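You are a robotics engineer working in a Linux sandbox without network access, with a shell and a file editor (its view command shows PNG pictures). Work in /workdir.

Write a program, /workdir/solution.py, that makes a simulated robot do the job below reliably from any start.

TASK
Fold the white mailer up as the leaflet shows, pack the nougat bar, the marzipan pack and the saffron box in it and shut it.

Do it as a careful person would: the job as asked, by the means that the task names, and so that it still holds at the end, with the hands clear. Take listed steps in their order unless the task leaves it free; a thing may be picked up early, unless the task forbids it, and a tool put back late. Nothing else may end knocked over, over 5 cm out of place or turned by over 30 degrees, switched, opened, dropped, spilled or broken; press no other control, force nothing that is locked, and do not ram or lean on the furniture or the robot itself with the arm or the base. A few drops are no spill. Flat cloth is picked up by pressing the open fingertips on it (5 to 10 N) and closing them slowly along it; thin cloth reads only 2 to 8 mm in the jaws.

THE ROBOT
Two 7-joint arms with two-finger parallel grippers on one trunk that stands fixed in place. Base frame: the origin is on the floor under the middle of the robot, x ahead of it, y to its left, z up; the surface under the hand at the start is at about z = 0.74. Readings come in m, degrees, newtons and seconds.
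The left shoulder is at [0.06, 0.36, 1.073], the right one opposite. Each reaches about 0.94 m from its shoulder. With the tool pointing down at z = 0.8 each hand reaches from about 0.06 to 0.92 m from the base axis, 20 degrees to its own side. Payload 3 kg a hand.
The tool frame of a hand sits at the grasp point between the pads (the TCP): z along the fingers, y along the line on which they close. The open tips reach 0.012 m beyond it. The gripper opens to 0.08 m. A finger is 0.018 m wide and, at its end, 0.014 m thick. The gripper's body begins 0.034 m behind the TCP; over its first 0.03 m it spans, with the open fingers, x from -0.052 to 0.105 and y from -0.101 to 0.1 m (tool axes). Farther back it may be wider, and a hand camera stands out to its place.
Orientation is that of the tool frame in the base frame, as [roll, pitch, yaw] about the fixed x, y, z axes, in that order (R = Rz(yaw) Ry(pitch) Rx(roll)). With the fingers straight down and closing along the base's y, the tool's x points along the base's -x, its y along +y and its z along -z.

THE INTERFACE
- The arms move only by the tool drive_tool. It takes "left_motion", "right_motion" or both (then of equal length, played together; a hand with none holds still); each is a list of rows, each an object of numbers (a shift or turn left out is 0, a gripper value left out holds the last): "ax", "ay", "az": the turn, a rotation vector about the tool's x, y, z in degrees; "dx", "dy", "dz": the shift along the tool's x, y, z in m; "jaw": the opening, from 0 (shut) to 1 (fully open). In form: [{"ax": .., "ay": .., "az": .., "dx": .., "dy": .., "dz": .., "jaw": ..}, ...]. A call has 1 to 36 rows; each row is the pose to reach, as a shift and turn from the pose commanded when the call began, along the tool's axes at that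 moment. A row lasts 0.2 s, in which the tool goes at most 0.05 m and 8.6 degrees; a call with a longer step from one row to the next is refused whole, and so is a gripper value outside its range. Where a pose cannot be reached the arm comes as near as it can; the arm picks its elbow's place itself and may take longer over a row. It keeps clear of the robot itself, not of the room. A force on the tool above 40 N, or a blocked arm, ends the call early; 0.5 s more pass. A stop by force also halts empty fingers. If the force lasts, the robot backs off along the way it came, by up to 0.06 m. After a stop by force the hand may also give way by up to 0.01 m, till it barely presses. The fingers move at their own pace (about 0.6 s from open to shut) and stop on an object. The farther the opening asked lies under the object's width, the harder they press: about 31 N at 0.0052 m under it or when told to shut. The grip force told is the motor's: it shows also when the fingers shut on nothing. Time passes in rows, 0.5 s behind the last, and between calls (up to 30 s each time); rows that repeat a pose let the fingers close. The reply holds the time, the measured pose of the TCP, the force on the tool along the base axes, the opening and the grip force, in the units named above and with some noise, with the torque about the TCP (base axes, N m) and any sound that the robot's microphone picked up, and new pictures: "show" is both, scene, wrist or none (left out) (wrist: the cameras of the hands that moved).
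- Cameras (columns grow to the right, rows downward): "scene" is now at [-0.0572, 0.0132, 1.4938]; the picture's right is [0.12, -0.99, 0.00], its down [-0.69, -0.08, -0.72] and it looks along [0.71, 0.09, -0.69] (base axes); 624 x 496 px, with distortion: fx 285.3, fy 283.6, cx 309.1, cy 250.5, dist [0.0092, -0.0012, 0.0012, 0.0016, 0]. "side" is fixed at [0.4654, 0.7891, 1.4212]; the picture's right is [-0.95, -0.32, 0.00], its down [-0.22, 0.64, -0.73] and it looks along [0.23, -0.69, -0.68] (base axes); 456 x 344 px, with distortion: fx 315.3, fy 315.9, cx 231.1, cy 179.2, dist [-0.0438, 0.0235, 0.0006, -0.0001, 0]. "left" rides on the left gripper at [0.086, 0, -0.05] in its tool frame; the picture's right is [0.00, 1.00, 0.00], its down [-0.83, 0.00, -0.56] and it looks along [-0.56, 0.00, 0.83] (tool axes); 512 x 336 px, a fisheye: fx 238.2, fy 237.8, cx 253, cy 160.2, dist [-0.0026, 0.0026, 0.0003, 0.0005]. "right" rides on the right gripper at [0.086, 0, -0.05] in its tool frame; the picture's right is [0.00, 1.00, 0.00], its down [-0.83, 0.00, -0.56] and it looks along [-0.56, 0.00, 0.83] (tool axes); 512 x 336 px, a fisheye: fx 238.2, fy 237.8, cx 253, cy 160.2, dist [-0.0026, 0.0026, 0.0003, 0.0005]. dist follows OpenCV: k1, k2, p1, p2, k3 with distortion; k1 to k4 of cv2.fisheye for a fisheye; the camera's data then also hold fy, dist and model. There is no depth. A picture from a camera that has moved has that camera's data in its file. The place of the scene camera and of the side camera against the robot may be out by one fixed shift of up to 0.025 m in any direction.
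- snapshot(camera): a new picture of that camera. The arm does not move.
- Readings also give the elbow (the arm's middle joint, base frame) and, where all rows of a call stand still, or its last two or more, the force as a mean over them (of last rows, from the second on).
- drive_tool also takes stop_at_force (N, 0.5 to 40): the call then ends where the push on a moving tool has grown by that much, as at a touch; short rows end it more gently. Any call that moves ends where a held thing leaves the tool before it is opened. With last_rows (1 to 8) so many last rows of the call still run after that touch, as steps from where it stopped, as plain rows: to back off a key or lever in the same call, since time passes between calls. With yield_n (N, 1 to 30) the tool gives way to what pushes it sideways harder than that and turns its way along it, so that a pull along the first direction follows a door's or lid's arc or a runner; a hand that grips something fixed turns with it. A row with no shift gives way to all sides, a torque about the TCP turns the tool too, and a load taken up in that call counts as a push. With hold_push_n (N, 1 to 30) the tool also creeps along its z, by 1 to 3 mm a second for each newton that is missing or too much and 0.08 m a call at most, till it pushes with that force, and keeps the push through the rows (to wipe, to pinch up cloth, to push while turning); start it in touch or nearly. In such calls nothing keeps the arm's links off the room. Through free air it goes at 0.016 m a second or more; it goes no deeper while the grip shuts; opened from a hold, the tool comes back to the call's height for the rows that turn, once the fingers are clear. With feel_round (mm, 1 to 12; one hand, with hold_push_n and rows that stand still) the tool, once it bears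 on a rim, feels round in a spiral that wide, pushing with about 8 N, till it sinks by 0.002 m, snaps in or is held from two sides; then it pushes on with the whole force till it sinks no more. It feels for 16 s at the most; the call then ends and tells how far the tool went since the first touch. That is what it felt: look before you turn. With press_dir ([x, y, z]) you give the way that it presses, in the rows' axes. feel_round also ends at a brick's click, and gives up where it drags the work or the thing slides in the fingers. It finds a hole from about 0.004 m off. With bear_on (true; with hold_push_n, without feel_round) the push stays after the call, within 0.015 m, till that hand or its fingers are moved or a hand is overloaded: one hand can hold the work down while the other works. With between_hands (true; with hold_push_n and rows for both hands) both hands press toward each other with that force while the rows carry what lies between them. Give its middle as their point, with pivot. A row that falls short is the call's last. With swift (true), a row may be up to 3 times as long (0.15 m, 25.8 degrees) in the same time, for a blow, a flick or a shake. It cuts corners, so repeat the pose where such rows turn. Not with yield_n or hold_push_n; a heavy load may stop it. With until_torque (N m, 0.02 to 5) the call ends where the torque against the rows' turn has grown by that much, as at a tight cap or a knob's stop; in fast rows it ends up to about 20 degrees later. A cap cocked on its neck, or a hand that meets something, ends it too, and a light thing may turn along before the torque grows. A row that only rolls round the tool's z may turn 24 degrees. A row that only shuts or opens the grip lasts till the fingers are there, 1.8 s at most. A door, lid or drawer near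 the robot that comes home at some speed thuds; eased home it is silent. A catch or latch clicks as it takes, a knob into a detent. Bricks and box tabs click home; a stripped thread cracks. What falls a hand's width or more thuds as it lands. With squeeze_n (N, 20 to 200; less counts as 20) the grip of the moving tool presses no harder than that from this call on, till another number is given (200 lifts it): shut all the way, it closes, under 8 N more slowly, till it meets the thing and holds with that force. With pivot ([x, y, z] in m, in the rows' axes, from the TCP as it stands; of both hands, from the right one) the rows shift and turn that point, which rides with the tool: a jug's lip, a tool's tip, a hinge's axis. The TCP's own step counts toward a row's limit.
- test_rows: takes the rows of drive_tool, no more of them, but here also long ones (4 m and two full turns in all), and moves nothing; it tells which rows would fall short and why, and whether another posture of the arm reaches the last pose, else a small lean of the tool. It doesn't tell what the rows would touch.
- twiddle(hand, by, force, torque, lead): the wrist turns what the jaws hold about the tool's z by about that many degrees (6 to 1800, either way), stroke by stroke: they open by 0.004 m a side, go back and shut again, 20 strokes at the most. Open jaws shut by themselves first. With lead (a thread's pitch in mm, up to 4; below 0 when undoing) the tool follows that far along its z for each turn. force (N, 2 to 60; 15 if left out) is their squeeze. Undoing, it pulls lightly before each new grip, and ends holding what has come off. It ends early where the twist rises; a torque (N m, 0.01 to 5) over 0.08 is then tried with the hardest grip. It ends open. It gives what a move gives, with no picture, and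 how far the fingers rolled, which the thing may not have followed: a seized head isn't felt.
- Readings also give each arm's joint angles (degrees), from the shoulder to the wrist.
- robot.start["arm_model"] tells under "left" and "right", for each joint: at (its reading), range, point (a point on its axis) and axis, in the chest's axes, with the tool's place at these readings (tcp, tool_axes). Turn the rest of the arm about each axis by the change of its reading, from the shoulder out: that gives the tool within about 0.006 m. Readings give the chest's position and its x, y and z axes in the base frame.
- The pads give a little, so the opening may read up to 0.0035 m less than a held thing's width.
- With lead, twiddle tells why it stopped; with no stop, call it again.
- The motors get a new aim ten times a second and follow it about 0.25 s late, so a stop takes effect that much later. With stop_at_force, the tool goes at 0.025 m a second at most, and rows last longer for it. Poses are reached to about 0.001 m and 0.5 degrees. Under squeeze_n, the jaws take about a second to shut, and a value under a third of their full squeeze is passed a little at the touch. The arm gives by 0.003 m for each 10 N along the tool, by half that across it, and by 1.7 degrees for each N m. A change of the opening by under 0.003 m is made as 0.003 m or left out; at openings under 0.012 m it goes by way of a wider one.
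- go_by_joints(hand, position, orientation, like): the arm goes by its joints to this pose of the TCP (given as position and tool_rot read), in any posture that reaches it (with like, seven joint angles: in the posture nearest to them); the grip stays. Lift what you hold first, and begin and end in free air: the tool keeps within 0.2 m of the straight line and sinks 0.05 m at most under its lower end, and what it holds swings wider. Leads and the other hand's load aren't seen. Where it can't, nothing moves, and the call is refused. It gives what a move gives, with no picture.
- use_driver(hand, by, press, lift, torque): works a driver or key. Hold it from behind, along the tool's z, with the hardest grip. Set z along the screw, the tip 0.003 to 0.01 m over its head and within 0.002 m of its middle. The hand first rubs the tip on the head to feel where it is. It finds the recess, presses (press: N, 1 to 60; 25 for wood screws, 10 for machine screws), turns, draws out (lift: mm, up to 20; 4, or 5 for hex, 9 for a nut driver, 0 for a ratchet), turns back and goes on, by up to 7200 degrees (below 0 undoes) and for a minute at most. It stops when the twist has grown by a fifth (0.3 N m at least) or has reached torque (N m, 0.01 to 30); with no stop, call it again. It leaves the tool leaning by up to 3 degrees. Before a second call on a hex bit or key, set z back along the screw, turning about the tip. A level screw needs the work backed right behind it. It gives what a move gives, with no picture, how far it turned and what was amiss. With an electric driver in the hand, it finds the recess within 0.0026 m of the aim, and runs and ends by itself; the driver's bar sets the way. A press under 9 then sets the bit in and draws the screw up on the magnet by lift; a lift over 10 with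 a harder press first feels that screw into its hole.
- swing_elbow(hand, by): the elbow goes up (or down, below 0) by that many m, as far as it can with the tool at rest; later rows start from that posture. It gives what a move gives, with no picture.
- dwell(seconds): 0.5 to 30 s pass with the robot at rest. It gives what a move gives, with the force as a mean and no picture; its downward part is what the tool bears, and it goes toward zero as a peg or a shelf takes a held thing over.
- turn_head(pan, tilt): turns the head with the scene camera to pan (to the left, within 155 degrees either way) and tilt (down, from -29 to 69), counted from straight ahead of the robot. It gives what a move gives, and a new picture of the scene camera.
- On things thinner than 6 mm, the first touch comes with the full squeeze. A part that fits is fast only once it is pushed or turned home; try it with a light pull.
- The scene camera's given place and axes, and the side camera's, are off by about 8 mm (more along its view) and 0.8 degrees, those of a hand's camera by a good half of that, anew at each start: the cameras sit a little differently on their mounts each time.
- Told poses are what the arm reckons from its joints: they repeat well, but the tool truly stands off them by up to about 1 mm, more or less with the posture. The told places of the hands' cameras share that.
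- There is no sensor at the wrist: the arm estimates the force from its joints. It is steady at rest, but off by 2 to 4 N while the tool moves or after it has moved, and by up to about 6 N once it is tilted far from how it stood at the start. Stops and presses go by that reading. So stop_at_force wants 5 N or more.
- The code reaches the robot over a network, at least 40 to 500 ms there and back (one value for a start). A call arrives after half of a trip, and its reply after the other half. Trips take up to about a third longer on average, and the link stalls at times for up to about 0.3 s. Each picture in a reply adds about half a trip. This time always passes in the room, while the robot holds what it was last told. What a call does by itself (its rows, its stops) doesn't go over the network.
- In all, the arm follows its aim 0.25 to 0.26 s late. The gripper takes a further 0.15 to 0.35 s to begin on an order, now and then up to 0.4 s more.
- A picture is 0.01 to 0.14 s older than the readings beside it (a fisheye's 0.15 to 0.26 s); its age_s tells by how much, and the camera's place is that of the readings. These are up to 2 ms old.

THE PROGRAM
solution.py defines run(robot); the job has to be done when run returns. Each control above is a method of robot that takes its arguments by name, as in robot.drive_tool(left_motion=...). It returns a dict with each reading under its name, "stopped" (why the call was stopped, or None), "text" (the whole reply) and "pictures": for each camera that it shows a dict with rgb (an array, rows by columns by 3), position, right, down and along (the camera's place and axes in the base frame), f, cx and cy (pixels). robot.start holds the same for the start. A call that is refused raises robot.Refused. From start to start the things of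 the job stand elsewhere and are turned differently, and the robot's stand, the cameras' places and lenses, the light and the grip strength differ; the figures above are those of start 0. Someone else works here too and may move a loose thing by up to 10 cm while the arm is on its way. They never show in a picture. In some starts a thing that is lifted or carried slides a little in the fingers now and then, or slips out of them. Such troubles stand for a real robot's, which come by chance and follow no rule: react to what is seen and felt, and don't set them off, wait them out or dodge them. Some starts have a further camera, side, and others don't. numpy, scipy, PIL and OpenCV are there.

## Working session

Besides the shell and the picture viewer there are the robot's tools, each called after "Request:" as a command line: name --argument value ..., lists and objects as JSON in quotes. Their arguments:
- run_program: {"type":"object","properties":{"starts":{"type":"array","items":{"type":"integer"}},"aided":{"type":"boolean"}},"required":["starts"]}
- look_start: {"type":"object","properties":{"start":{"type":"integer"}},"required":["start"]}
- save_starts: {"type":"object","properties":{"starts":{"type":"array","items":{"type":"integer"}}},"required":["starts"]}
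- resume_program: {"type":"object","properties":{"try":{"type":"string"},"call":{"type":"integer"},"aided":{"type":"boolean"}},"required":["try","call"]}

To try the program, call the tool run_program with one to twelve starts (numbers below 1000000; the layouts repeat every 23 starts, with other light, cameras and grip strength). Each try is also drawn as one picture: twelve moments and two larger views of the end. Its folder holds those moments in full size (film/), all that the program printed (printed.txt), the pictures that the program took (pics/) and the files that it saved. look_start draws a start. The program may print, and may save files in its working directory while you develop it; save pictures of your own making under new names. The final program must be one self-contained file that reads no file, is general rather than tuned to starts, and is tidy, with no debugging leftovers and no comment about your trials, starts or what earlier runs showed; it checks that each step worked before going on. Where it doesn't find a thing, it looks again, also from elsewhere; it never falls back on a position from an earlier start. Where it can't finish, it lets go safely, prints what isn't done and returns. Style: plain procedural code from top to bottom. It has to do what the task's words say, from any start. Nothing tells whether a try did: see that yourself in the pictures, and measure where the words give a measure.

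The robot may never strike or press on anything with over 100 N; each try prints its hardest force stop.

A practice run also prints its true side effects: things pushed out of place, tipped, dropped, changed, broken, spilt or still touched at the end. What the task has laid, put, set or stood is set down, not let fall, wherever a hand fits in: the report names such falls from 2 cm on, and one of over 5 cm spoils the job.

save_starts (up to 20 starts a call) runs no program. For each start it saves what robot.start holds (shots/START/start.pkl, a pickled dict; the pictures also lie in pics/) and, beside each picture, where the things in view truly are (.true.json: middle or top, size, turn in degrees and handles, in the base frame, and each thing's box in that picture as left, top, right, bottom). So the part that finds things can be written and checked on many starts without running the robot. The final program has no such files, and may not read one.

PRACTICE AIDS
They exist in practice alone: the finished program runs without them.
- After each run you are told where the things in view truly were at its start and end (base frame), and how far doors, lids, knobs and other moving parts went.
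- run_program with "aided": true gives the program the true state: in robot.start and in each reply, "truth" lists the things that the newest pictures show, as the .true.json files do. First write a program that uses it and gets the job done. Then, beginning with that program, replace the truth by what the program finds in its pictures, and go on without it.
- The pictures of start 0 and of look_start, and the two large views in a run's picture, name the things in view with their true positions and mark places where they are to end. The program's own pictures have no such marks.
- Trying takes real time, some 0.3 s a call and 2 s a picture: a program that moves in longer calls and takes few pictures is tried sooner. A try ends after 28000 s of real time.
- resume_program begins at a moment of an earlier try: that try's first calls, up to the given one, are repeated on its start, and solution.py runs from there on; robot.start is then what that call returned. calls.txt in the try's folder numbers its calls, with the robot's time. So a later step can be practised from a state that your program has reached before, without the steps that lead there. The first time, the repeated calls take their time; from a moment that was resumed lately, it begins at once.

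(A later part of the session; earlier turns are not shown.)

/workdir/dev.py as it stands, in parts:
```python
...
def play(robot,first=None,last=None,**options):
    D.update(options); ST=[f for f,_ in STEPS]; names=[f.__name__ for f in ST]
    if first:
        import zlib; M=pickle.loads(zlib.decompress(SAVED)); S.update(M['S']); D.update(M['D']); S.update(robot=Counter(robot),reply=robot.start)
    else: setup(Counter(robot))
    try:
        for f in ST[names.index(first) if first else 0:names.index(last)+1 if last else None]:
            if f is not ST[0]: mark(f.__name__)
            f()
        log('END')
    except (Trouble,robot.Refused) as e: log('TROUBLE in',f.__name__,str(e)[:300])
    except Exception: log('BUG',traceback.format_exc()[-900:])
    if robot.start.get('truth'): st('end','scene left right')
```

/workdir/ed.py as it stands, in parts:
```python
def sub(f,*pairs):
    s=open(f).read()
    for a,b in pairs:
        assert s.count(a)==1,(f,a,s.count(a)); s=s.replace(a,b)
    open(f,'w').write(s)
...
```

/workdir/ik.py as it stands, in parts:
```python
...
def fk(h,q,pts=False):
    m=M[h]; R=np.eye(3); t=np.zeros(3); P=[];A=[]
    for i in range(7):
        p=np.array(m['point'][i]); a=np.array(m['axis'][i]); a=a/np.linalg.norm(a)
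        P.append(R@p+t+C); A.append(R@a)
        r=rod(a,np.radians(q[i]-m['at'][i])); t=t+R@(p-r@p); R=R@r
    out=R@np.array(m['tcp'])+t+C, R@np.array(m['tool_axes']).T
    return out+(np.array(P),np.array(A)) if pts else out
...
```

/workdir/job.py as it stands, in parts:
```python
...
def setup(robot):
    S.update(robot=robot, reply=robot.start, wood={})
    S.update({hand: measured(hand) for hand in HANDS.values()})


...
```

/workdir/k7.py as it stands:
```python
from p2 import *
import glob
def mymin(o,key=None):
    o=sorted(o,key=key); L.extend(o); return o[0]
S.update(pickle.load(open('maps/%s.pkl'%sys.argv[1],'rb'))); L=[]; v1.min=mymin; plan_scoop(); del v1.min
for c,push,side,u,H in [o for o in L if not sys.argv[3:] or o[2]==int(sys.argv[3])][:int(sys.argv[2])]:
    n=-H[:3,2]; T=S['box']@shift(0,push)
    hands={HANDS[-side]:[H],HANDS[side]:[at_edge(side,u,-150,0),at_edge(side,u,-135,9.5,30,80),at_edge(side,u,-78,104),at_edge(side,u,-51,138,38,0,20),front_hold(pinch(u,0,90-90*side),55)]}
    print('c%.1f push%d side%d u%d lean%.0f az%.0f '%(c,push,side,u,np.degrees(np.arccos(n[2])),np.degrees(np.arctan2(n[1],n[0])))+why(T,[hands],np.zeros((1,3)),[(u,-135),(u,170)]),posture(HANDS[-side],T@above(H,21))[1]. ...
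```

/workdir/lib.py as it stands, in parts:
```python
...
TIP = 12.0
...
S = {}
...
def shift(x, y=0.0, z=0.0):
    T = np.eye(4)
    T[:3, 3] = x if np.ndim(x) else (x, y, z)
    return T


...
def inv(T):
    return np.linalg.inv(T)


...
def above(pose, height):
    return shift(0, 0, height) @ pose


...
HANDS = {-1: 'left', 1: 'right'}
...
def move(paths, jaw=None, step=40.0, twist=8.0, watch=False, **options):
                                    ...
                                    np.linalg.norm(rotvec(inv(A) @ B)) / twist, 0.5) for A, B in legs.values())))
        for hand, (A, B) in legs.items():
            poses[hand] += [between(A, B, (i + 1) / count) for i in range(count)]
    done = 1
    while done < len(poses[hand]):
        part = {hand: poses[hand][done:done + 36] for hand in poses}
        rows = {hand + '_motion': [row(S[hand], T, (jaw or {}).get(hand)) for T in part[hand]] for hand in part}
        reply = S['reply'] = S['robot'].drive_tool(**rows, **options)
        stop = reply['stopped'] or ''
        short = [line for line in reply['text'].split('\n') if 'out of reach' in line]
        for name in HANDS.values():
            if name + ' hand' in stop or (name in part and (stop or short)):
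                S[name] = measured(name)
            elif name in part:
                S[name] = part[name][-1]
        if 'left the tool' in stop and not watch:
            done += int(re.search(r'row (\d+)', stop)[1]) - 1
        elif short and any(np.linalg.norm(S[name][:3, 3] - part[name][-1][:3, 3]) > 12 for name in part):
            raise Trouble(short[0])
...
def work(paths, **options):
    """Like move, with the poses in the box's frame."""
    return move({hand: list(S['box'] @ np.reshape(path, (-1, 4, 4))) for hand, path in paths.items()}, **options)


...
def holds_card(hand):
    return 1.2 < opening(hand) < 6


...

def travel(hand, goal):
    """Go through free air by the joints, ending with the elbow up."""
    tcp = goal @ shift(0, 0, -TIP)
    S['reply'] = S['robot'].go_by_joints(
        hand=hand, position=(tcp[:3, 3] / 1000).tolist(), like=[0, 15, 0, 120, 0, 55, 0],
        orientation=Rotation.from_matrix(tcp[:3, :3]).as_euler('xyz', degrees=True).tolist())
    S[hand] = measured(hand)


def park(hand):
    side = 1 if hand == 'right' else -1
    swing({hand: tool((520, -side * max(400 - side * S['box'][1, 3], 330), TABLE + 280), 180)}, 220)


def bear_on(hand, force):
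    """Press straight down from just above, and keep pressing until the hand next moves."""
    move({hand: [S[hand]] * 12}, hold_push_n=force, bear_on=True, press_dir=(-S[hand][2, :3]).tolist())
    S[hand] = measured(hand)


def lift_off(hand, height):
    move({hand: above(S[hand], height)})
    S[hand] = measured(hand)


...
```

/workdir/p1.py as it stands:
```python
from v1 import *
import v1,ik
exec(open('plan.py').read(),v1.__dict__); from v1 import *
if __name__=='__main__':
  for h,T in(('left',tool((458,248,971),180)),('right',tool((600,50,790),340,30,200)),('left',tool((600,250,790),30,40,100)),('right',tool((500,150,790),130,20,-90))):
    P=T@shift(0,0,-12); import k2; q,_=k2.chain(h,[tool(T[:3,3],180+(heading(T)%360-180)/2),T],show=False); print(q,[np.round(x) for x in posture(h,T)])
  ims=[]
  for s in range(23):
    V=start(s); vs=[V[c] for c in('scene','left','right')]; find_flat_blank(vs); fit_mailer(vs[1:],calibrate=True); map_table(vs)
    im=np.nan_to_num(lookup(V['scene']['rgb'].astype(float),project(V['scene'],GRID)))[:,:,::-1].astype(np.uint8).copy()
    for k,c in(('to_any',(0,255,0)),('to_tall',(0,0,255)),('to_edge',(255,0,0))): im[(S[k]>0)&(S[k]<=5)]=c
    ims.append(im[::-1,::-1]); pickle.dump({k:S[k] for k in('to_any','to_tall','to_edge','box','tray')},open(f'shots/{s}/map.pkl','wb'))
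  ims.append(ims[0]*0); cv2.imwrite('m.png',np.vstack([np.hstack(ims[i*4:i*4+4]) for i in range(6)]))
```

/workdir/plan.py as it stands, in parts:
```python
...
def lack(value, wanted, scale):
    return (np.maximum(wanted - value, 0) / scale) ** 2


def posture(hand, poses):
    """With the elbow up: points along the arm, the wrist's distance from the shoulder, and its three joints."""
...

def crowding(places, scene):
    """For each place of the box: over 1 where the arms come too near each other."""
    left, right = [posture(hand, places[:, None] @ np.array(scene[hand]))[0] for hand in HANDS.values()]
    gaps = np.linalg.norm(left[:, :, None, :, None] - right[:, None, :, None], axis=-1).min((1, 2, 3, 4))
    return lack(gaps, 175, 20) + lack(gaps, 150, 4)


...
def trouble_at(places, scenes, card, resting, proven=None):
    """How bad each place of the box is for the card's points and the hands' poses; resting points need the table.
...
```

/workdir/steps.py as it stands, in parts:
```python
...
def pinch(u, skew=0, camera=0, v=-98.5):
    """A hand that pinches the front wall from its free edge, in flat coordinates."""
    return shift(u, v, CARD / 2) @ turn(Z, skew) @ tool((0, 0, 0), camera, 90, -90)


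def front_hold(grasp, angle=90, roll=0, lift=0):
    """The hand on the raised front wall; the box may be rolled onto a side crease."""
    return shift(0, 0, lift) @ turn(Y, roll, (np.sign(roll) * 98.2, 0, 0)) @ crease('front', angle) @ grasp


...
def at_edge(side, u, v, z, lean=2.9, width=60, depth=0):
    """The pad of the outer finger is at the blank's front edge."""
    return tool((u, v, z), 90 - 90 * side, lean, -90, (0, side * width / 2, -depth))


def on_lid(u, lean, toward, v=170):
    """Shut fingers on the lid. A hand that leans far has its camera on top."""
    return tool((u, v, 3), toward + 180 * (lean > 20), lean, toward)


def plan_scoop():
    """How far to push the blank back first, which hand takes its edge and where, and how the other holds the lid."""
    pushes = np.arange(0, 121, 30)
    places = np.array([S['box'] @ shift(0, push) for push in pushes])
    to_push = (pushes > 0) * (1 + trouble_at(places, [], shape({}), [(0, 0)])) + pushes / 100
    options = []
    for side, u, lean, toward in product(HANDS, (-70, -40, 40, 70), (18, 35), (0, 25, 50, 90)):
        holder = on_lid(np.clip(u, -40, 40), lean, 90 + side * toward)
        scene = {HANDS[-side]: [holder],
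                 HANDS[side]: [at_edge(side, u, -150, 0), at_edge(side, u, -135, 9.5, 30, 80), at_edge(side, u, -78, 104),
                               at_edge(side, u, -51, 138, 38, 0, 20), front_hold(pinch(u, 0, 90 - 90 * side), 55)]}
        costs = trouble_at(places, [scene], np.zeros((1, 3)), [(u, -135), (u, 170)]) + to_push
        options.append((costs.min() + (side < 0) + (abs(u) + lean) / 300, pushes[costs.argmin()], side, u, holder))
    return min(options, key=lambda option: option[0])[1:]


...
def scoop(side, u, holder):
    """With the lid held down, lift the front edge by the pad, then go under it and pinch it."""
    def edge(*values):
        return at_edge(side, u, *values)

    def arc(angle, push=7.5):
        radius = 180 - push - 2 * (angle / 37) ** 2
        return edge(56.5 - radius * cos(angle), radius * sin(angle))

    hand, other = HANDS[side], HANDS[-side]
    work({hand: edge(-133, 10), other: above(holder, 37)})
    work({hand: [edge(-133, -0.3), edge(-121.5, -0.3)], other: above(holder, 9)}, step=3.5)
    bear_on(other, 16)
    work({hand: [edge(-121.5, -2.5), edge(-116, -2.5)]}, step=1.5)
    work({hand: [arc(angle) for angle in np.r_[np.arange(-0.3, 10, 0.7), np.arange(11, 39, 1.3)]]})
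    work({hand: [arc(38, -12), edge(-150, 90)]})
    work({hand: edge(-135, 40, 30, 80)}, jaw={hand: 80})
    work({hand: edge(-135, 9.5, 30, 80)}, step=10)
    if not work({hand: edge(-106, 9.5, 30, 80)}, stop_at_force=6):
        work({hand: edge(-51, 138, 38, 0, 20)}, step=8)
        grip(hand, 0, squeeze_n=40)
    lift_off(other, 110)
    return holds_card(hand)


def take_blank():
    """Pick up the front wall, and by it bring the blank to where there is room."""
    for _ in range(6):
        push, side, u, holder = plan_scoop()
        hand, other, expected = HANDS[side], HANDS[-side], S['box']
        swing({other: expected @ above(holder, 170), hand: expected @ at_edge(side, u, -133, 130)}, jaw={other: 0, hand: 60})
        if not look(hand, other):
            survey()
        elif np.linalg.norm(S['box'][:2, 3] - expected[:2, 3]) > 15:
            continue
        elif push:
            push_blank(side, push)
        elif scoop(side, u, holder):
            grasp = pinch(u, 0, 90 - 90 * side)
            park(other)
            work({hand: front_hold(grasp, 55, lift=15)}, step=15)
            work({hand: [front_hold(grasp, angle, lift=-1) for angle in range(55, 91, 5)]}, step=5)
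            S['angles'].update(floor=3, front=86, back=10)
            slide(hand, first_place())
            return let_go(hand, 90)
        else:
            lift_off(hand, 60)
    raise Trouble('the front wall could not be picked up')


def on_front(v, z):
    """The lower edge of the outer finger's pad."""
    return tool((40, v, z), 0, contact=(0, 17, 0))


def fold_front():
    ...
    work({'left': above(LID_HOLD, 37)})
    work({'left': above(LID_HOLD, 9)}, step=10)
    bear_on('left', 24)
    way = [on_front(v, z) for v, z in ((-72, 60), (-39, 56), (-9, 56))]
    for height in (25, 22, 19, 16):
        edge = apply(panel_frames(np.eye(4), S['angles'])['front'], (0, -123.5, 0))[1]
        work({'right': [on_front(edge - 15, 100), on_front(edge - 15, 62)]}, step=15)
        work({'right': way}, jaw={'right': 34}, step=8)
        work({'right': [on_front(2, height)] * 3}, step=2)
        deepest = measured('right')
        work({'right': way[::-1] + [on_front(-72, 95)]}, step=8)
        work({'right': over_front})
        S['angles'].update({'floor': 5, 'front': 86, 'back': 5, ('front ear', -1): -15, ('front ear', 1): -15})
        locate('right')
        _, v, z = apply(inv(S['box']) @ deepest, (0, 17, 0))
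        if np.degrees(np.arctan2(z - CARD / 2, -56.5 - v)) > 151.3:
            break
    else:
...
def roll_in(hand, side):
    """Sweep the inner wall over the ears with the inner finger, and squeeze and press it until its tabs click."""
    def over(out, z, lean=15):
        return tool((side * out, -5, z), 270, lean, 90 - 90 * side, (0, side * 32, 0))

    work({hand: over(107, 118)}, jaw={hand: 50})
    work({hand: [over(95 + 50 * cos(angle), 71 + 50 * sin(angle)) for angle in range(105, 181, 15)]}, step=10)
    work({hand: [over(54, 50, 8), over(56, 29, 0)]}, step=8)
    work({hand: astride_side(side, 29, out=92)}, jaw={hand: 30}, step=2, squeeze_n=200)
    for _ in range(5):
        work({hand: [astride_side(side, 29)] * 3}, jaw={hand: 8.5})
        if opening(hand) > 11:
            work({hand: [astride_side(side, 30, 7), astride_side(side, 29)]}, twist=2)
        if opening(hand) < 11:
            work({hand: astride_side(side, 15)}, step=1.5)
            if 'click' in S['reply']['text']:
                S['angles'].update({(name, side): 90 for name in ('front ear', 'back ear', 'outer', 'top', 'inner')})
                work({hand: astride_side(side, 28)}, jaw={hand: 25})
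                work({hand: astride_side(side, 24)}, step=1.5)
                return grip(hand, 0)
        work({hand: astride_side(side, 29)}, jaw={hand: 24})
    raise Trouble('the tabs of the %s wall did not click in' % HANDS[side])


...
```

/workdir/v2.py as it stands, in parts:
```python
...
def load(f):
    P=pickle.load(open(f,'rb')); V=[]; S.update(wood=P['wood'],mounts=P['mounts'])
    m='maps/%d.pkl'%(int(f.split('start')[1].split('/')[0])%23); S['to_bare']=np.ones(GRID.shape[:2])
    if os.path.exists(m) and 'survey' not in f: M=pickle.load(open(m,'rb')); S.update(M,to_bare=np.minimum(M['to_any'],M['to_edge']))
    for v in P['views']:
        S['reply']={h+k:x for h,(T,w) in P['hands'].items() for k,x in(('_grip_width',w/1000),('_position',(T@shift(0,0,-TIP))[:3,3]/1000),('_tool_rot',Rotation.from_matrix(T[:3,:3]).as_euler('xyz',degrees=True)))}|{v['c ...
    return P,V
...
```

```bash
cd /workdir && tail -12 runs/098_start17/moves.txt | cut -c1-260; echo; tail -10 runs/098_start6/moves.txt | cut -c1-260; echo; grep -n "fold_front" runs/098_start37/moves.txt | tail -14 | cut -c1-260; echo; grep roll_in runs/098_start11/moves.txt | tail -24 | cut -c1-200
```

```text
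1 swing/survey  [  1 -17  -1 141   0  55   0] [ 19  -4  12 128   1  56  30] 
4 swing/survey  [  6   1 -15 123  18  57 -99] [ 14   4   5 120  17  50 -72] 
7 swing/survey  [   9    9   -7  112    1   60 -164] [  15   20   13   96   -5   65 -136] 
10 swing/take_blank l[-39 171 173] F[-1  1  1] w0 r[ -41 -102  133] F[-1 -1 -1] w60 [  8  37 -26  90  33  90  21] [ 57  46  10  78 -11  55 -43] 
14 scoop/take_blank l[-39 170  41] F[-1  1  0] w0 r[ -40 -103   12] F[ 0  0 -1] w60 [  6  49 -22  89  36  79  16] [ 58  59   9  75 -13  45 -41] 
15 scoop/take_blank l[-40 169  13] F[-2  1  0] w0 r[-40 -91   3] F[-1 -3  2] w60 [  6  53 -22  88  37  78  15] [ 57  62   9  70 -13  47 -42] 
16 bear_on/scoop l[-40 171   8] F[-4 -5 16] w0 r[-40 -91   3] F[-2 -1  2] w60 [  6  54 -22  87  37  78  15] [ 57  62   9  70 -13  46 -42] 
17 scoop/take_blank l[-40 171   8] F[-3 -1 15] w0 r[-40 -89   2] F[  2 -11  10] w61 [  6  54 -22  87  37  78  15] [ 57  63   9  68 -13  48 -43] 
18 scoop/take_blank l[-40 174   8] F[-1  3 17] w0 r[-41 -69  85] F[  0 -12   1] w62 [  6  54 -22  87  38  77  15] [ 56  58  10  65 -12  56 -45] 

1 swing/survey  [  1 -16  -1 141   0  55   0] [ 16  -5  14 128   1  56  30] 
4 swing/survey  [  7   1 -15 123  18  58 -98] [ 12   4   7 120  16  50 -71] 
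7 swing/survey  [   9    9   -7  112    1   60 -164] [  12   20   15   96   -5   64 -136] 
10 swing/take_blank l[ 39 170 173] F[2 1 1] w0 r[  70 -103  131] F[ 0  0 -2] w60 [ 16  51 -16  65  36  93  39] [ 50  34   7  99  -9  46 -21] 
14 scoop/take_blank l[ 40 170  41] F[2 1 1] w0 r[  69 -103   11] F[0 1 0] w60 [ 16  62 -15  63  39  84  34] [ 51  47   5  96 -11  36 -19] 
15 scoop/take_blank l[ 41 170  12] F[1 1 1] w0 r[ 70 -92   3] F[ 0 -3  2] w60 [ 16  66 -15  61  39  82  34] [ 50  49   5  95 -11  36 -20] 
16 bear_on/scoop l[ 41 171   8] F[ 1 -3 16] w0 r[ 70 -92   3] F[ 0 -2  2] w60 [ 16  66 -14  60  39  82  34] [ 50  49   5  94 -11  36 -20] 
17 scoop/take_blank l[ 41 171   8] F[ 1 -2 15] w0 r[ 69 -90   3] F[ 3 -9  7] w61 [ 16  67 -14  60  39  82  34] [ 49  49   6  94 -11  36 -21] 
18 scoop/take_blank l[ 40 173   8] F[ 2  3 15] w0 r[ 70 -77  70] F[  1 -11  -1] w61 [ 16  67 -14  60  39  82  34] [ 48  42   7  95 -10  42 -22] 

25:34 swing/fold_front l[ 30 194 154] F[-2  0  0] w0 r[ 60 -91 129] F[1 0 1] w46 [   7   20  -10  116   23   56 -138] [  43   27    1  111   -1   42 -105] 
26:38 fold_front/play l[ 30 196  41] F[0 0 1] w0 r[  60 -106  129] F[ 1 -1  0] w46 [   5   35   -8  111   27   47 -144] [  43   27    1  111   -1   42 -105] 
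27:39 fold_front/play l[ 30 196  12] F[-1  0  1] w0 r[  60 -106  129] F[ 0 -1  0] w46 [   4   39   -7  110   28   45 -145] [  43   27    1  111   -1   42 -105] 
28:40 bear_on/fold_front l[ 30 196   6] F[-9 -5 25] w0 r[  60 -106  129] F[1 0 0] w46 [   4   40   -7  110   28   44 -145] [  43   27    1  111   -1   42 -105] 
29:41 fold_front/play l[ 30 196   6] F[-9 -5 25] w0 r[ 40 -93  62] F[ 0 -2  1] w46 [   4   40   -7  110   28   44 -145] [  46   36    1  108   -1   36 -102] 
30:42 fold_front/play l[ 30 196   6] F[-8 -5 24] w0 r[39  7 58] F[ 0 -7  3] w35 [   4   40   -7  110   28   44 -145] [  47   52    2   79   -1   50 -100] 
31:43 fold_front/play l[ 31 202   6] F[-4  5 24] w0 r[41 14 30] F[  2 -20  13] w37 [   4   40   -7  110   28   43 -146] [ 47  57   2  74  -2  51 -99] 
32:44 fold_front/play l[ 31 202   6] F[-5  4 25] w0 r[ 40 -55  96] F[ 0 -2 -2] w34 [   4   40   -7  110   28   43 -146] [  46   37    1   99   -1   44 -101] 
33:45 fold_front/play l[ 31 202   6] F[-4  4 25] w0 r[ 60 -90 130] F[ 0 -1  0] w34 [   4   40   -7  110   28   43 -146] [  44   30    2  107   -1   44 -104] 
34:48 fold_front/play l[ 30 195   6] F[-4  4 23] w0 r[ 40 -57  62] F[1 0 2] w34 [   4   40   -7  110   28   43 -145] [  47   42    1   97    0   41 -102] 
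35:49 fold_front/play l[ 30 195   6] F[-4  4 24] w0 r[40  8 56] F[ 1 -4  1] w35 [   4   40   -7  110   28   43 -145] [  48   53    1   76   -1   50 -100] 
36:50 fold_front/play l[ 30 198   6] F[-2 -1  1] w2 r[42 14 33] F[ 2 -3  5] w34 [   4   40   -7  110   28   43 -145] [  48   58    1   70   -2   53 -100] stopped in row 19 (left hand): the force on the tool passed its limit at 40 N (the readings are from after

115 roll_in/close_left_side l[ 47  77 208] F[-1 -1 -5] w3 r[-95  -3  25] F[-1 -7 20] w10 [ 5 27 20 98  2 63  7] [ 51  34  -6 120   8  26 -37]  heard: click, click
116 roll_in/close_left_side l[ 47  77 209] F[-1  0  0] w3 r[-95  -5  28] F[ 0 -2  0] w24 [ 5 28 20 98  2 64  8] [ 51  33  -7 121   8  27 -36] 
117 roll_in/close_left_side l[ 47  77 208] F[-2  1 -1] w3 r[-95  -5  26] F[ 2 -1  3] w24 [ 5 27 20 98  2 64  7] [ 51  33  -6 120   8  26 -36] 
118 grip/roll_in l[ 47  77 208] F[-3  0 -2] w3 r[-95  -5  26] F[ 1 -1  2] w9 [ 5 28 20 98  2 64  7] [ 51  33  -6 121   8  26 -37] 
154 roll_in/close_right_side l[139  -5 110] F[-1  2  0] w50 r[-65 -58  45] F[-1  0 -1] w3 [ -78   67   79  134  -71   53 -123] [ 24  54  14  82  16  40 -81] 
155 roll_in/close_right_side l[77 -5 63] F[0 2 1] w50 r[-65 -58  45] F[0 0 0] w3 [ -66   69   72  129  -77   49 -115] [ 24  54  14  82  16  40 -80] 
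156 roll_in/close_right_side l[88 -6 30] F[-1  2  2] w50 r[-65 -58  45] F[ 0 -1 -1] w3 [ -56   64   67  125  -79   57 -109] [ 24  54  14  82  16  40 -80] 
157 roll_in/close_right_side l[92 -5 29] F[-3  2  0] w31 r[-64 -58  45] F[2 0 0] w3 [ -56   64   67  125  -79   57 -110] [ 24  54  14  82  16  39 -80] 
158 roll_in/close_right_side l[94 -5 31] F[-3  1  2] w14 r[-64 -58  45] F[2 0 0] w3 [ -58   64   67  126  -79   56 -110] [ 24  54  14  82  16  39 -80] 
159 roll_in/close_right_side l[95 -5 30] F[-4  1  4] w10 r[-65 -58  45] F[ 2 -1  0] w3 [ -57   64   67  125  -79   57 -110] [ 24  54  14  82  16  39 -80]  heard: click, click
160 roll_in/close_right_side l[95 -6 25] F[-1  3 23] w10 r[-65 -58  45] F[ 1 -1  0] w3 [ -57   64   66  125  -80   57 -110] [ 24  54  14  82  16  39 -80] 
161 roll_in/close_right_side l[96 -5 29] F[-2  0  1] w24 r[-65 -58  45] F[-1 -1  1] w3 [ -57   64   67  126  -80   57 -110] [ 24  54  14  82  16  40 -80] 
162 roll_in/close_right_side l[95 -5 29] F[-5  0  1] w10 r[-65 -58  45] F[ 2 -1  1] w3 [ -57   64   67  126  -80   57 -110] [ 24  54  14  82  16  39 -80] 
163 roll_in/close_right_side l[94 -5 29] F[ 1  8 33] w10 r[-65 -58  45] F[ 1 -2 -1] w3 [ -57   64   67  125  -80   57 -110] [ 24  54  14  82  16  39 -80] 
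164 roll_in/close_right_side l[96 -5 29] F[-2  0  0] w24 r[-66 -58  45] F[ 0 -1  0] w3 [ -57   63   67  126  -79   57 -110] [ 24  54  14  82  16  40 -80] 
165 roll_in/close_right_side l[95 -5 29] F[-5  0  0] w9 r[-65 -58  45] F[ 2 -1  0] w3 [ -57   63   67  125  -79   57 -110] [ 24  54  14  82  16  40 -80] 
166 roll_in/close_right_side l[94 -5 29] F[ 2  8 32] w9 r[-65 -58  45] F[ 2 -3 -1] w3 [ -57   64   67  125  -80   57 -110] [ 24  54  14  82  16  39 -80] 
167 roll_in/close_right_side l[96 -5 29] F[-2  0  0] w24 r[-66 -58  45] F[ 0 -1 -1] w3 [ -57   64   67  125  -79   57 -110] [ 24  54  14  82  16  39 -80] 
168 roll_in/close_right_side l[95 -5 29] F[-3  0  1] w10 r[-65 -58  45] F[1 0 0] w3 [ -57   64   67  125  -79   57 -110] [ 24  54  14  82  16  39 -80] 
169 roll_in/close_right_side l[95 -5 29] F[ 2  8 33] w10 r[-65 -58  45] F[ 1 -2 -2] w3 [ -57   64   67  125  -80   57 -110] [ 24  54  14  82  16  39 -80] 
170 roll_in/close_right_side l[96 -5 29] F[-1  0  0] w24 r[-66 -58  45] F[ 0 -1  0] w3 [ -57   63   67  125  -79   57 -110] [ 24  54  14  82  16  39 -80] 
171 roll_in/close_right_side l[95 -5 29] F[-4 -1  0] w10 r[-65 -58  45] F[ 3 -1  0] w3 [ -57   64   67  125  -80   57 -110] [ 24  54  14  82  16  39 -80] 
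172 roll_in/close_right_side l[95 -5 29] F[ 2  8 33] w10 r[-65 -58  45] F[ 3 -2 -2] w3 [ -57   64   67  125  -80   57 -110] [ 24  54  14  82  16  39 -80] 
173 roll_in/close_right_side l[96 -5 29] F[-1  0  1] w24 r[-66 -58  45] F[-1 -1  1] w3 [ -57   64   67  125  -79   57 -110] [ 24  54  14  82  16  39 -80] 
```

```bash
cd /workdir && cat p2.py; cat v1.py | head -30; for l in 17 6 16; do echo L$l; python3 k7.py $l 5; done
```

```text
from p1 import *
import v1
for f in('steps.py','close.py'): exec(open(f).read(),v1.__dict__)
from v1 import *
old=v1.best_place; LOG=[]
def bp(liked,yaws,*needs,**k):
    T=old(liked,yaws,*needs,**k); LOG.append((T,needs,liked)); return T
v1.best_place=bp
def why(T,scenes,card,resting):
    P=T[None]; pts=np.vstack([card]+[apply(H,HAND_POINTS) for sc in scenes for ps in sc.values() for H in ps]); o=[]
    for n,v,w in(('any',least('to_any',P,pts[pts[:,2]<36])[0],20),('tall',least('to_tall',P,pts[pts[:,2]<290])[0],32),('edge',least('to_edge',P,[(u,v,0) for u,v in resting])[0],12)):
        if v<w: o.append('%s%.0f'%(n,v))
    for i,sc in enumerate(scenes):
      for h,ps in sc.items():
        s=strain(h,T@np.array(ps)); k=s.argmax()
        if s[k]>0.6:
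            w,sp,tw,be,ro=posture(h,T@ps[k]); w=w[0]; o.append('%s%d.%d:%.1f(sp%.0f tw%.0f be%.0f ro%.0f x%.0f f%.0f)'%(h[0],i,k,s[k],sp,tw,be,ro,w[0],np.linalg.norm(w-SHOULDERS[h]*(1,-1,1))))
      if len(sc)==2:
        l,r=[posture(h,T@np.array(sc[h]))[0].reshape(-1,3) for h in HANDS.values()]; g=np.linalg.norm(l[:,None]-r,axis=2).min()
        if g<175: o.append('gap%d:%.0f'%(i,g))
    return ' '.join(o)
HALF=dict.fromkeys(PANELS,0)|dict(front=88,back=89,lid=-55,flap=52)|{(n,-1):90 for n in('front ear','back ear','outer','top','inner')}
FULL=HALF|{(n,1):90 for n in('front ear','back ear','outer','top','inner')}
def plans():
    LOG.clear(); first_place(); second_place(); third_place(); S['angles']=HALF; fourth_place(); S['angles']=FULL; last_place(); return list(LOG)
if __name__=='__main__':
  S.update(pickle.load(open('maps/%s.pkl'%(sys.argv[1] if sys.argv[1:] else 2),'rb'))); t=time.time()
  for T,needs,liked in plans():
    print(liked,'nominal:',why(level(liked,liked[2]),*needs),'| chosen',T[:2,3],round(heading(T)),why(T,*needs))
  print(time.time()-t)
import pickle,time,sys
from lay import layout
exec(open('lib.py').read()); exec(open('see.py').read())
np.set_printoptions(precision=1,suppress=True,linewidth=200)
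def start(s):
    st=pickle.load(open(f'shots/{s}/start.pkl','rb')); S.update(reply=st,wood={},mounts={},angles={n:0. for n in PANELS})
    return {c:picture(c,d) for c,d in st['pictures'].items()}
def draw(v,sc=1.5,B=None,A=None):
    im=cv2.resize(v['rgb'][:,:,::-1],None,fx=sc,fy=sc,interpolation=cv2.INTER_CUBIC); im[cv2.resize(np.isnan(v['card']).astype(np.uint8),im.shape[1::-1])>0]//=2
    F=stacked_frames(S['box'] if B is None else B,A or S['angles']); ch,face,n,found,clear=edge_steps(v,F,3); p=project(v,on_edges(F,ch,face))
    for a,b,c in zip(p,found,clear): cv2.circle(im,tuple(((a+.5)*sc-.5).round().astype(int).tolist()),1,(0,255,0) if c and np.linalg.norm(a-b)<2 else (0,0,255),-1)
    return im
if __name__=='__main__':
  ims=[]
  for s in range(23):
    t=time.time(); V=start(s); m=layout(s)['white mailer']; T=level(np.array(m['centre'])*1000,m['yaw'])
    sc=find_flat_blank([V[c] for c in('scene','left','right')]); D=inv(T)@S['box']; t1=time.time()-t
    q=fit_mailer([V['left'],V['right']],calibrate=True); E=inv(T)@S['box']
    print(s,'%.2f'%sc,D[:2,3],'%.0f'%heading(D),'| %.2f'%q,E[:3,3],'%.1f'%heading(E),'t %.1f %.1f'%(t1,time.time()-t-t1))
    if s in(3,10,14): ims.append(np.hstack([draw(V['left']),draw(V['right'])]))
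  cv2.imwrite('m.png',np.vstack(ims))
L17
c0.6 push0 side1 u-40 lean35 az115 gap0:172 616.0
c0.6 push0 side1 u-40 lean35 az140 tall30 gap0:171 577.0
c0.7 push0 side1 u40 lean35 az115  634.0
c0.7 push0 side1 u40 lean35 az140  592.0
c1.0 push0 side1 u-40 lean35 az90 gap0:162 640.0
L6
c16.3 push0 side1 u70 lean35 az140 tall-5 gap0:136 685.0
c24.0 push0 side-1 u70 lean35 az-0 r0.0:13.9(sp711 tw42 be38 ro105 x615 f654) l0.4:8.7(sp386 tw152 be18 ro75 x412 f682) 706.0
c26.2 push0 side-1 u40 lean35 az-0 r0.0:13.9(sp711 tw42 be38 ro105 x615 f654) l0.1:11.0(sp381 tw157 be13 ro76 x417 f709) 706.0
c34.4 push0 side1 u70 lean35 az180 gap0:129 611.0
c104.2 push0 side1 u40 lean35 az140 tall-5 gap0:111 685.0
L16
c12.4 push0 side-1 u70 lean18 az90 l0.4:11.2(sp414 tw158 be15 ro77 x357 f536) 580.0
c12.4 push0 side-1 u70 lean18 az65 l0.4:11.2(sp414 tw158 be15 ro77 x357 f536) 556.0
c12.5 push0 side-1 u70 lean18 az40 l0.4:11.2(sp414 tw158 be15 ro77 x357 f536) 533.0
c13.0 push0 side-1 u70 lean35 az40 any14 l0.4:11.2(sp414 tw158 be15 ro77 x357 f536) 539.0
c13.9 push0 side-1 u70 lean35 az-0 r0.0:1.0(sp535 tw103 be16 ro53 x512 f665) l0.4:11.2(sp414 tw158 be15 ro77 x357 f536) gap0:163 526.0
```

```bash
cd /workdir && cat > k10.py <<'E'
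from ik import *
np.set_printoptions(precision=0,suppress=True,linewidth=200)
def pts(h,q):
    p,R,P,A=fk(h,q,True); z=R[:,2]; hub=p-0.21*z
    fore=[P[4]+(P[3]-P[4])*t for t in np.linspace(0,1,9)]
    return np.array(fore+[hub,hub+0.05*z,hub+0.1*z])*1000
def gap(l,r):
    d=np.linalg.norm(pts('left',l)[:,None]-pts('right',r),axis=2); i=np.unravel_index(d.argmin(),d.shape); return round(d.min()),i
def ikq(h,pose,like,n=200):
    q=np.array(like,float); lo,hi=np.array(M[h]['range']).T
    for it in range(n):
        p,R,P,A=fk(h,q,True); e=np.r_[pose[0]-p,0.2*Rot.from_matrix(pose[1]@R.T).as_rotvec()]
        J=np.vstack([np.cross(A,p-P).T,0.2*A.T]); Ji=J.T@np.linalg.inv(J@J.T+1e-5*np.eye(6))
        d=Ji@e+((np.eye(7)-Ji@J)@np.radians(like-q)*0.3 if it<n-10 else 0); d*=min(1,0.2/np.abs(d).max()); q=np.clip(q+np.degrees(d),lo,hi)
    return q,np.linalg.norm(e)*1000
if __name__=='__main__':
  for l,r in(([6,54,-22,87,38,77,15],[56,58,10,65,-12,56,-45]),([16,67,-14,60,39,82,34],[48,42,7,95,-10,42,-22])):
    print('now',gap(l,r),fk('left',l,True)[2][3]*1000,fk('left',l,True)[2][4]*1000,fk('left',l)[0]*1000,'| right',fk('right',r,True)[2][3]*1000,fk('right',r,True)[2][4]*1000,fk('right',r)[0]*1000)
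    for j3 in(0,20,45,70):
        like=np.array(l)+(l[2]-j3)*np.array([.8,0,-1,0,0,0,0]); q,e=ikq('left',fk('left',l),like); print(j3,q,round(e),gap(q,r),fk('left',q,True)[2][3]*1000,fk('left',q,True)[2][4]*1000)
E
python3 k10.py; grep -h TROUBLE runs/098_start17/log.txt runs/098_start6/log.txt
```

```text
now (122, (np.int64(6), np.int64(9))) [ 362.  359. 1197.] [665. 470. 973.] [650. 420. 754.] | right [ 222.  -94. 1172.] [ 381.  238. 1036.] [422. 323. 832.]
0 [-5. 51. -8. 88. 27. 73. 21.] 0 (144, (np.int64(5), np.int64(9))) [ 356.  399. 1206.] [660. 478. 971.]
20 [-16.  51.   5.  89.  16.  70.  27.] 0 (162, (np.int64(5), np.int64(9))) [ 348.  435. 1207.] [656. 485. 969.]
45 [-28.  53.  20.  89.   4.  68.  34.] 0 (183, (np.int64(5), np.int64(9))) [ 338.  476. 1200.] [652. 495. 966.]
70 [-38.  57.  32.  89.  -8.  69.  41.] 0 (201, (np.int64(5), np.int64(9))) [ 327.  511. 1186.] [650. 505. 962.]
now (100, (np.int64(6), np.int64(9))) [ 375.  290. 1123.] [734. 261. 965.] [725. 185. 754.] | right [ 235. -151. 1253.] [ 414.  119. 1030.] [466. 196. 826.]
0 [11. 66. -5. 61. 31. 80. 37.] 0 (113, (np.int64(6), np.int64(9))) [ 378.  306. 1126.] [733. 265. 964.]
20 [ 3. 66.  7. 61. 20. 77. 41.] 0 (129, (np.int64(5), np.int64(9))) [ 381.  330. 1127.] [732. 271. 962.]
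45 [-5. 68. 22. 62.  6. 75. 47.] 0 (147, (np.int64(5), np.int64(9))) [ 383.  358. 1121.] [732. 279. 958.]
70 [-12.  71.  34.  62.  -7.  75.  52.] 0 (163, (np.int64(5), np.int64(9))) [ 384.  383. 1109.] [732. 286. 955.]
18 TROUBLE in take_blank right hand out of reach, approached as far as the arm can: row 31 (row 31: the arm would meet the other arm; short by 0.004 m and 0.0 degrees)
18 TROUBLE in take_blank right hand out of reach, approached as far as the arm can: row 27 (row 27: the arm would meet the other arm; short by 0.006 m and 0.0 degrees)
```

```bash
cd /workdir && cat > k11.py <<'E'
from k10 import *
def pts2(h,q):
    p,R,P,A=fk(h,q,True); z=R[:,2]; hub=p-0.21*z
    a5=A[4]*np.sign(A[4]@(P[4]-P[3])); a3=A[2]*np.sign(A[2]@(P[3]-P[1]))
    return np.array([P[1]+a3*t for t in(.1,.17,.24,.316)]+[P[3]]+[P[4]-a5*t for t in(.384,.32,.26,.2,.14,.07,0)]+[hub,hub+0.05*z,hub+0.1*z])*1000
N='u1 u2 u3 u4 E f384 f320 f260 f200 f140 f70 W hub h50 h100'.split()
def gap2(l,r):
    d=np.linalg.norm(pts2('left',l)[:,None]-pts2('right',r),axis=2); i=np.unravel_index(d.argmin(),d.shape); return '%d %s-%s'%(d.min(),N[i[0]],N[i[1]])
if __name__=='__main__':
  for l,r in(([6,54,-22,87,38,77,15],[56,58,10,65,-12,56,-45]),([16,67,-14,60,39,82,34],[48,42,7,95,-10,42,-22])): print(gap2(l,r))
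  import p2,v1,sys
  from v1 import S,shift,at_edge,on_lid,HANDS,posture,above
  def pose(T): T=T@shift(0,0,-12); return T[:3,3]/1000,T[:3,:3]
  for lay,side,u,lean,az in((17,1,-40,35,115),(17,1,40,35,140),(6,1,70,35,140),(6,1,40,35,140),(16,1,70,35,140),(16,1,70,35,180),(16,1,70,18,180),(2,1,40,35,140)):
    S.update(pickle.load(open('maps/%s.pkl'%lay,'rb'))); B=S['box']; H=B@on_lid(np.clip(u,-40,40),lean,az)
    l0,e=ikq('left',pose(H),np.array([0,50,-15,90,30,70,20])); r,e2=ikq('right',pose(B@at_edge(side,u,-78,104)),np.array([50,50,8,80,-10,50,-30]))
    mg=np.linalg.norm(posture('left',H)[0][:,None]-posture('right',B@at_edge(side,u,-78,104))[0],axis=2).min()
    o=[]
    for j3 in(40,60,80):
        q,e1=ikq('left',pose(H),l0+(j3-l0[2])*np.array([-.8,0,1,0,-.8,0,.4])); o.append('%s %s'%(q,gap2(q,r)))
    print(lay,u,lean,az,'model %d'%mg,'e %d %d'%(e,e2),l0,gap2(l0,r),'\n    ',*o)
E
python3 k11.py
```

```text
163 f260-hub
124 f260-hub
17 -40 35 115 model 171 e 0 0 [ -1.1  52.1 -12.7  87.8  31.   74.3  18.5] 147 f260-hub 
     [-41.   59.2  36.3  89.  -11.7  69.3  43. ] 229 f200-hub [-51.1  68.   50.5  88.  -27.6  73.1  51.9] 255 f140-h50 [-57.7  77.8  61.8  86.8 -41.3  78.8  58.8] 269 f140-h50
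17 40 35 140 model 181 e 0 0 [  2.3  49.  -10.   94.6  46.   62.1  35.9] 161 f200-hub 
     [-35.7  55.2  33.7  97.3   4.4  50.5  58.8] 241 f140-hub [-46.5  63.1  46.3  97.1 -13.7  51.4  69.7] 257 f70-h100 [-54.3  72.5  56.5  96.  -30.3  55.4  79.1] 271 f70-h100
6 70 35 140 model 136 e 0 0 [10.9 66.2 -6.2 60.7 32.1 80.2 36.4] 117 f260-hub 
     [-14.8  72.9  37.9  61.9 -10.7  76.   53.8] 200 f200-hub [-22.   80.4  53.5  61.  -27.8  79.   60.6] 223 f200-h50 [-26.3  88.4  67.   59.9 -43.   83.7  65.8] 232 f140-h100
6 40 35 140 model 111 e 0 0 [10.9 66.2 -6.2 60.7 32.1 80.2 36.4] 92 f260-hub 
     [-14.8  72.9  37.9  61.9 -10.7  76.   53.8] 172 f200-hub [-22.   80.4  53.5  61.  -27.8  79.   60.6] 194 f200-h50 [-26.3  88.4  67.   59.9 -43.   83.7  65.8] 206 f140-h100
16 70 35 140 model 123 e 3 0 [27.5 84.9 12.3 26.8 12.6 93.2 45.1] 125 f260-hub 
     [20.5 84.1 32.2 33.  -7.1 90.1 49.2] 153 f200-h50 [ 18.2  87.4  43.5  30.8 -18.4  91.7  51.6] 160 f200-h50 [ 19.   89.2  46.2  27.4 -21.1  93.4  51.6] 157 f200-h50
16 70 35 180 model 116 e 0 0 [30.4 58.1  1.1 78.2 43.2 54.8 57.7] 116 f200-hub 
     [ 6.4 64.3 33.1 80.5  6.7 46.5 74.9] 176 f140-h50 [ -2.6  71.2  45.8  80.3 -12.3  47.   84.9] 192 f70-h100 [ -9.2  79.5  56.9  79.3 -30.1  50.4  93.6] 206 f70-h100
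16 70 18 180 model 90 e 0 0 [ 14.   59.1  26.4  83.3  -6.6  42.5 -90.5] 137 f140-hub 
     [  6.8  63.   35.9  82.8 -19.9  44.  -83.5] 156 f140-h50 [ -1.7  70.4  48.5  81.5 -37.8  48.6 -74.9] 172 f70-h100 [ -7.7  78.9  59.8  80.1 -53.3  55.  -68.8] 183 f70-h100
2 40 35 140 model 142 e 0 0 [ 9.9 77.4 -4.6 40.5 34.3 83.7 48.8] 133 f260-hub 
     [-7.5 82.2 38.6 42.  -9.4 80.1 60.7] 192 f200-h50 [-12.3  87.7  55.2  41.1 -27.1  82.3  65.5] 207 f140-h100 [-14.9  93.7  70.1  39.8 -43.   85.7  69. ] 213 f140-h100
```

```bash
cd /workdir && cat runs/*/moves.txt | grep -o "^[0-9]* [a-z_/]* .*heard.*" | sed -E 's/^[0-9]+ ([a-z_/]+) .*(heard.*)/\1 \2/' | sort | uniq -c | sort -rn | head -20; grep -h "fold_front.*" runs/09[5-8]*/moves.txt | grep -E "r\[ ?4[0-9] +1[0-9] +[0-9]+\]" | cut -c1-90; tail -3 runs/098_start37/log.txt | cut -c1-250
```

```text
      7 roll_in/close_right_side heard: click, click
      7 roll_in/close_left_side heard: click, click
      2 swing/lay_in heard: thud
42 fold_front/play l[ 31 201   5] F[-4  8 24] w0 r[42 15 30] F[  1 -20  13] w38 [  10   43
49 fold_front/play l[ 31 196   5] F[-2  8 24] w0 r[42 14 29] F[ -2 -25  16] w38 [  10   43
42 fold_front/play l[ 33 202   6] F[-5  8 23] w0 r[43 12 29] F[  1 -20  10] w38 [  19   44
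49 fold_front/play l[ 34 197   6] F[-2  9 24] w0 r[43 13 28] F[ -3 -21  16] w38 [  19   44
42 fold_front/play l[ 32 201   5] F[-1  6 24] w0 r[41 14 30] F[  2 -18  11] w36 [  -9   41
49 fold_front/play l[ 31 198   5] F[ 0  7 24] w0 r[41 15 29] F[  1 -15  13] w36 [  -9   41
56 fold_front/play l[ 31 193   5] F[ 1  8 23] w0 r[40 14 27] F[ -2 -23  17] w37 [  -9   41
42 fold_front/play l[ 32 202   5] F[-2  8 24] w0 r[42 14 30] F[  0 -19  12] w38 [  11   44
49 fold_front/play l[ 31 197   5] F[-1 10 23] w0 r[42 13 29] F[ -2 -24  15] w39 [  11   44
43 fold_front/play l[ 33 204   5] F[-4 11 24] w0 r[41 13 26] F[  2 -22  10] w36 [   7   44
50 fold_front/play l[ 31 196   5] F[-4 12 25] w0 r[40 11 26] F[  0 -28  18] w38 [   7   44
42 fold_front/play l[ 32 203   5] F[-5 10 25] w0 r[44 11 28] F[  3 -21  10] w36 [  10   42
49 fold_front/play l[ 29 198   5] F[-1 13 23] w0 r[43 11 27] F[ -4 -25  16] w36 [  10   42
42 fold_front/play l[ 34 202   5] F[-4  3 24] w0 r[43 14 30] F[  0 -20   8] w36 [  -1   46
49 fold_front/play l[ 31 197   6] F[-4  7 25] w0 r[43 13 28] F[ -3 -26  14] w37 [  -1   46
43 fold_front/play l[ 31 202   6] F[-4  5 24] w0 r[41 14 30] F[  2 -20  13] w37 [   4   40
50 fold_front/play l[ 30 198   6] F[-2 -1  1] w2 r[42 14 33] F[ 2 -3  5] w34 [   4   40   
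47 fold_front ok 121/122 was [-3 -7] -0 err [-0.8  0.2] 0.1 tilt [-5  0] est 4  FW=83 
50 TROUBLE in fold_front stopped in row 19 (left hand): the force on the tool passed its limit at 40 N (the readings are from after the stop); the commanded pose is now the measured one
53 end l[ 30 198   6] F[-2 -1  1] w2 r[42 14 33] F[ 2 -3  5] w34 box [3 7 0] [0 0 0] | FW=145 lFE=-25 rFE=-25
```

```bash
cd /workdir && python3 - <<'E'
from ed import *
sub('lib.py',
("""        stop = reply['stopped'] or ''
""","""        stop = reply['stopped'] or ''
        S['clicks'] += reply['text'].count('click')
"""),
('''def travel(hand, goal):
    """Go through free air by the joints, ending with the elbow up."""
    tcp = goal @ shift(0, 0, -TIP)
    S['reply'] = S['robot'].go_by_joints(
        hand=hand, position=(tcp[:3, 3] / 1000).tolist(), like=[0, 15, 0, 120, 0, 55, 0],
''','''def travel(hand, goal, like=(0, 15, 0, 120, 0, 55, 0)):
    """Go through free air by the joints, ending in a posture like the given one; by default with the elbow up."""
    tcp = goal @ shift(0, 0, -TIP)
    S['reply'] = S['robot'].go_by_joints(
        hand=hand, position=(tcp[:3, 3] / 1000).tolist(), like=list(map(float, like)),
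'''),
('''def park(hand):''','''def elbow_out(hand):
    joints = np.array(S['reply'][hand + '_joint angles'])
    travel(hand, S[hand], joints + (60 - joints[2]) * np.array([-0.8, 0, 1, 0, -0.8, 0, 0.4]))


def park(hand):'''))
sub('plan.py',
('''def crowding(places, scene):
    """For each place of the box: over 1 where the arms come too near each other."""''','''def crowding(places, scene, wanted=175):
    """For each place of the box: above 0 where the arms come nearer to each other than wanted."""'''),
("lack(gaps, 175, 20) + lack(gaps, 150, 4)","lack(gaps, wanted, 20) + lack(gaps, wanted - 25, 4)"))
sub('steps.py',
("""        scene = {HANDS[-side]: [holder],
                 HANDS[side]: [at_edge(side, u, -150, 0), at_edge(side, u, -135, 9.5, 30, 80), at_edge(side, u, -78, 104),
                               at_edge(side, u, -51, 138, 38, 0, 20), front_hold(pinch(u, 0, 90 - 90 * side), 55)]}
        costs = trouble_at(places, [scene], np.zeros((1, 3)), [(u, -135), (u, 170)]) + to_push
""","""        holding = {HANDS[-side]: [holder]}
        scooping = {HANDS[side]: [at_edge(side, u, -150, 0), at_edge(side, u, -135, 9.5, 30, 80), at_edge(side, u, -78, 104),
                                  at_edge(side, u, -51, 138, 38, 0, 20), front_hold(pinch(u, 0, 90 - 90 * side), 55)]}
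        costs = (trouble_at(places, [holding, scooping], np.zeros((1, 3)), [(u, -135), (u, 170)])
                 + crowding(places, holding | scooping, 135) + to_push)
"""),
("""    hand, other = HANDS[side], HANDS[-side]
    work({hand: edge(-133, 10), other: above(holder, 37)})
""","""    hand, other = HANDS[side], HANDS[-side]
    if crowding(S['box'][None], {hand: [arc(38)], other: [holder]}, 230)[0]:
        elbow_out(other)
    work({hand: edge(-133, 10), other: above(holder, 37)})
"""),
("""    lift_off(other, 110)
    return holds_card(hand)
""","""    lift_off(other, 110)
    park(other)
    travel(other, S[other])
    return holds_card(hand)
"""),
("""            grasp = pinch(u, 0, 90 - 90 * side)
            park(other)
""","""            grasp = pinch(u, 0, 90 - 90 * side)
"""),
("""        work({'right': [on_front(2, height)] * 3}, step=2)
""","""        if work({'right': [on_front(2, height)] * 3}, step=2, stop_at_force=35):
            bear_on('left', 24)
"""),
("""    work({hand: over(107, 118)}, jaw={hand: 50})
""","""    S['clicks'] = 0
    work({hand: over(107, 118)}, jaw={hand: 50})
"""),
("""            if 'click' in S['reply']['text']:""","""            if S['clicks']:"""))
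sub('job.py',("wood={})","wood={}, clicks=0)"))
sub('dev.py',("M=pickle.loads(zlib.decompress(SAVED)); S.update(M['S'])","M=pickle.loads(zlib.decompress(SAVED)); S['clicks']=0; S.update(M['S'])"))
E
for l in 2 3 6 8 10 11 12 14 16 17; do echo -n "L$l "; python3 k7.py $l 1; done; ./mk
```

```text
L2 c0.4 push0 side1 u40 lean35 az180 gap0:128 636.0
L3 c8.1 push0 side-1 u40 lean18 az0 l0.0:6.8(sp316 tw-65 be2 ro-185 x398 f701) 677.0
L6 c0.5 push0 side1 u70 lean35 az180 gap0:129 611.0
L8 c1.4 push0 side1 u-40 lean18 az90 r0.4:1.1(sp524 tw83 be24 ro-211 x426 f516) 389.0
L10 c7.9 push0 side1 u-70 lean18 az115 r0.4:7.2(sp595 tw-132 be6 ro48 x556 f555) gap0:170 664.0
L11 c2.6 push0 side1 u70 lean35 az180 r0.4:2.3(sp662 tw35 be68 ro-220 x686 f819) 442.0
L12 c0.7 push0 side1 u-70 lean18 az90  462.0
L14 c0.8 push0 side1 u-40 lean35 az90  362.0
L16 c1.7 push0 side1 u70 lean35 az180 gap0:117 644.0
L17 c0.5 push0 side1 u-40 lean18 az90 gap0:140 572.0
```

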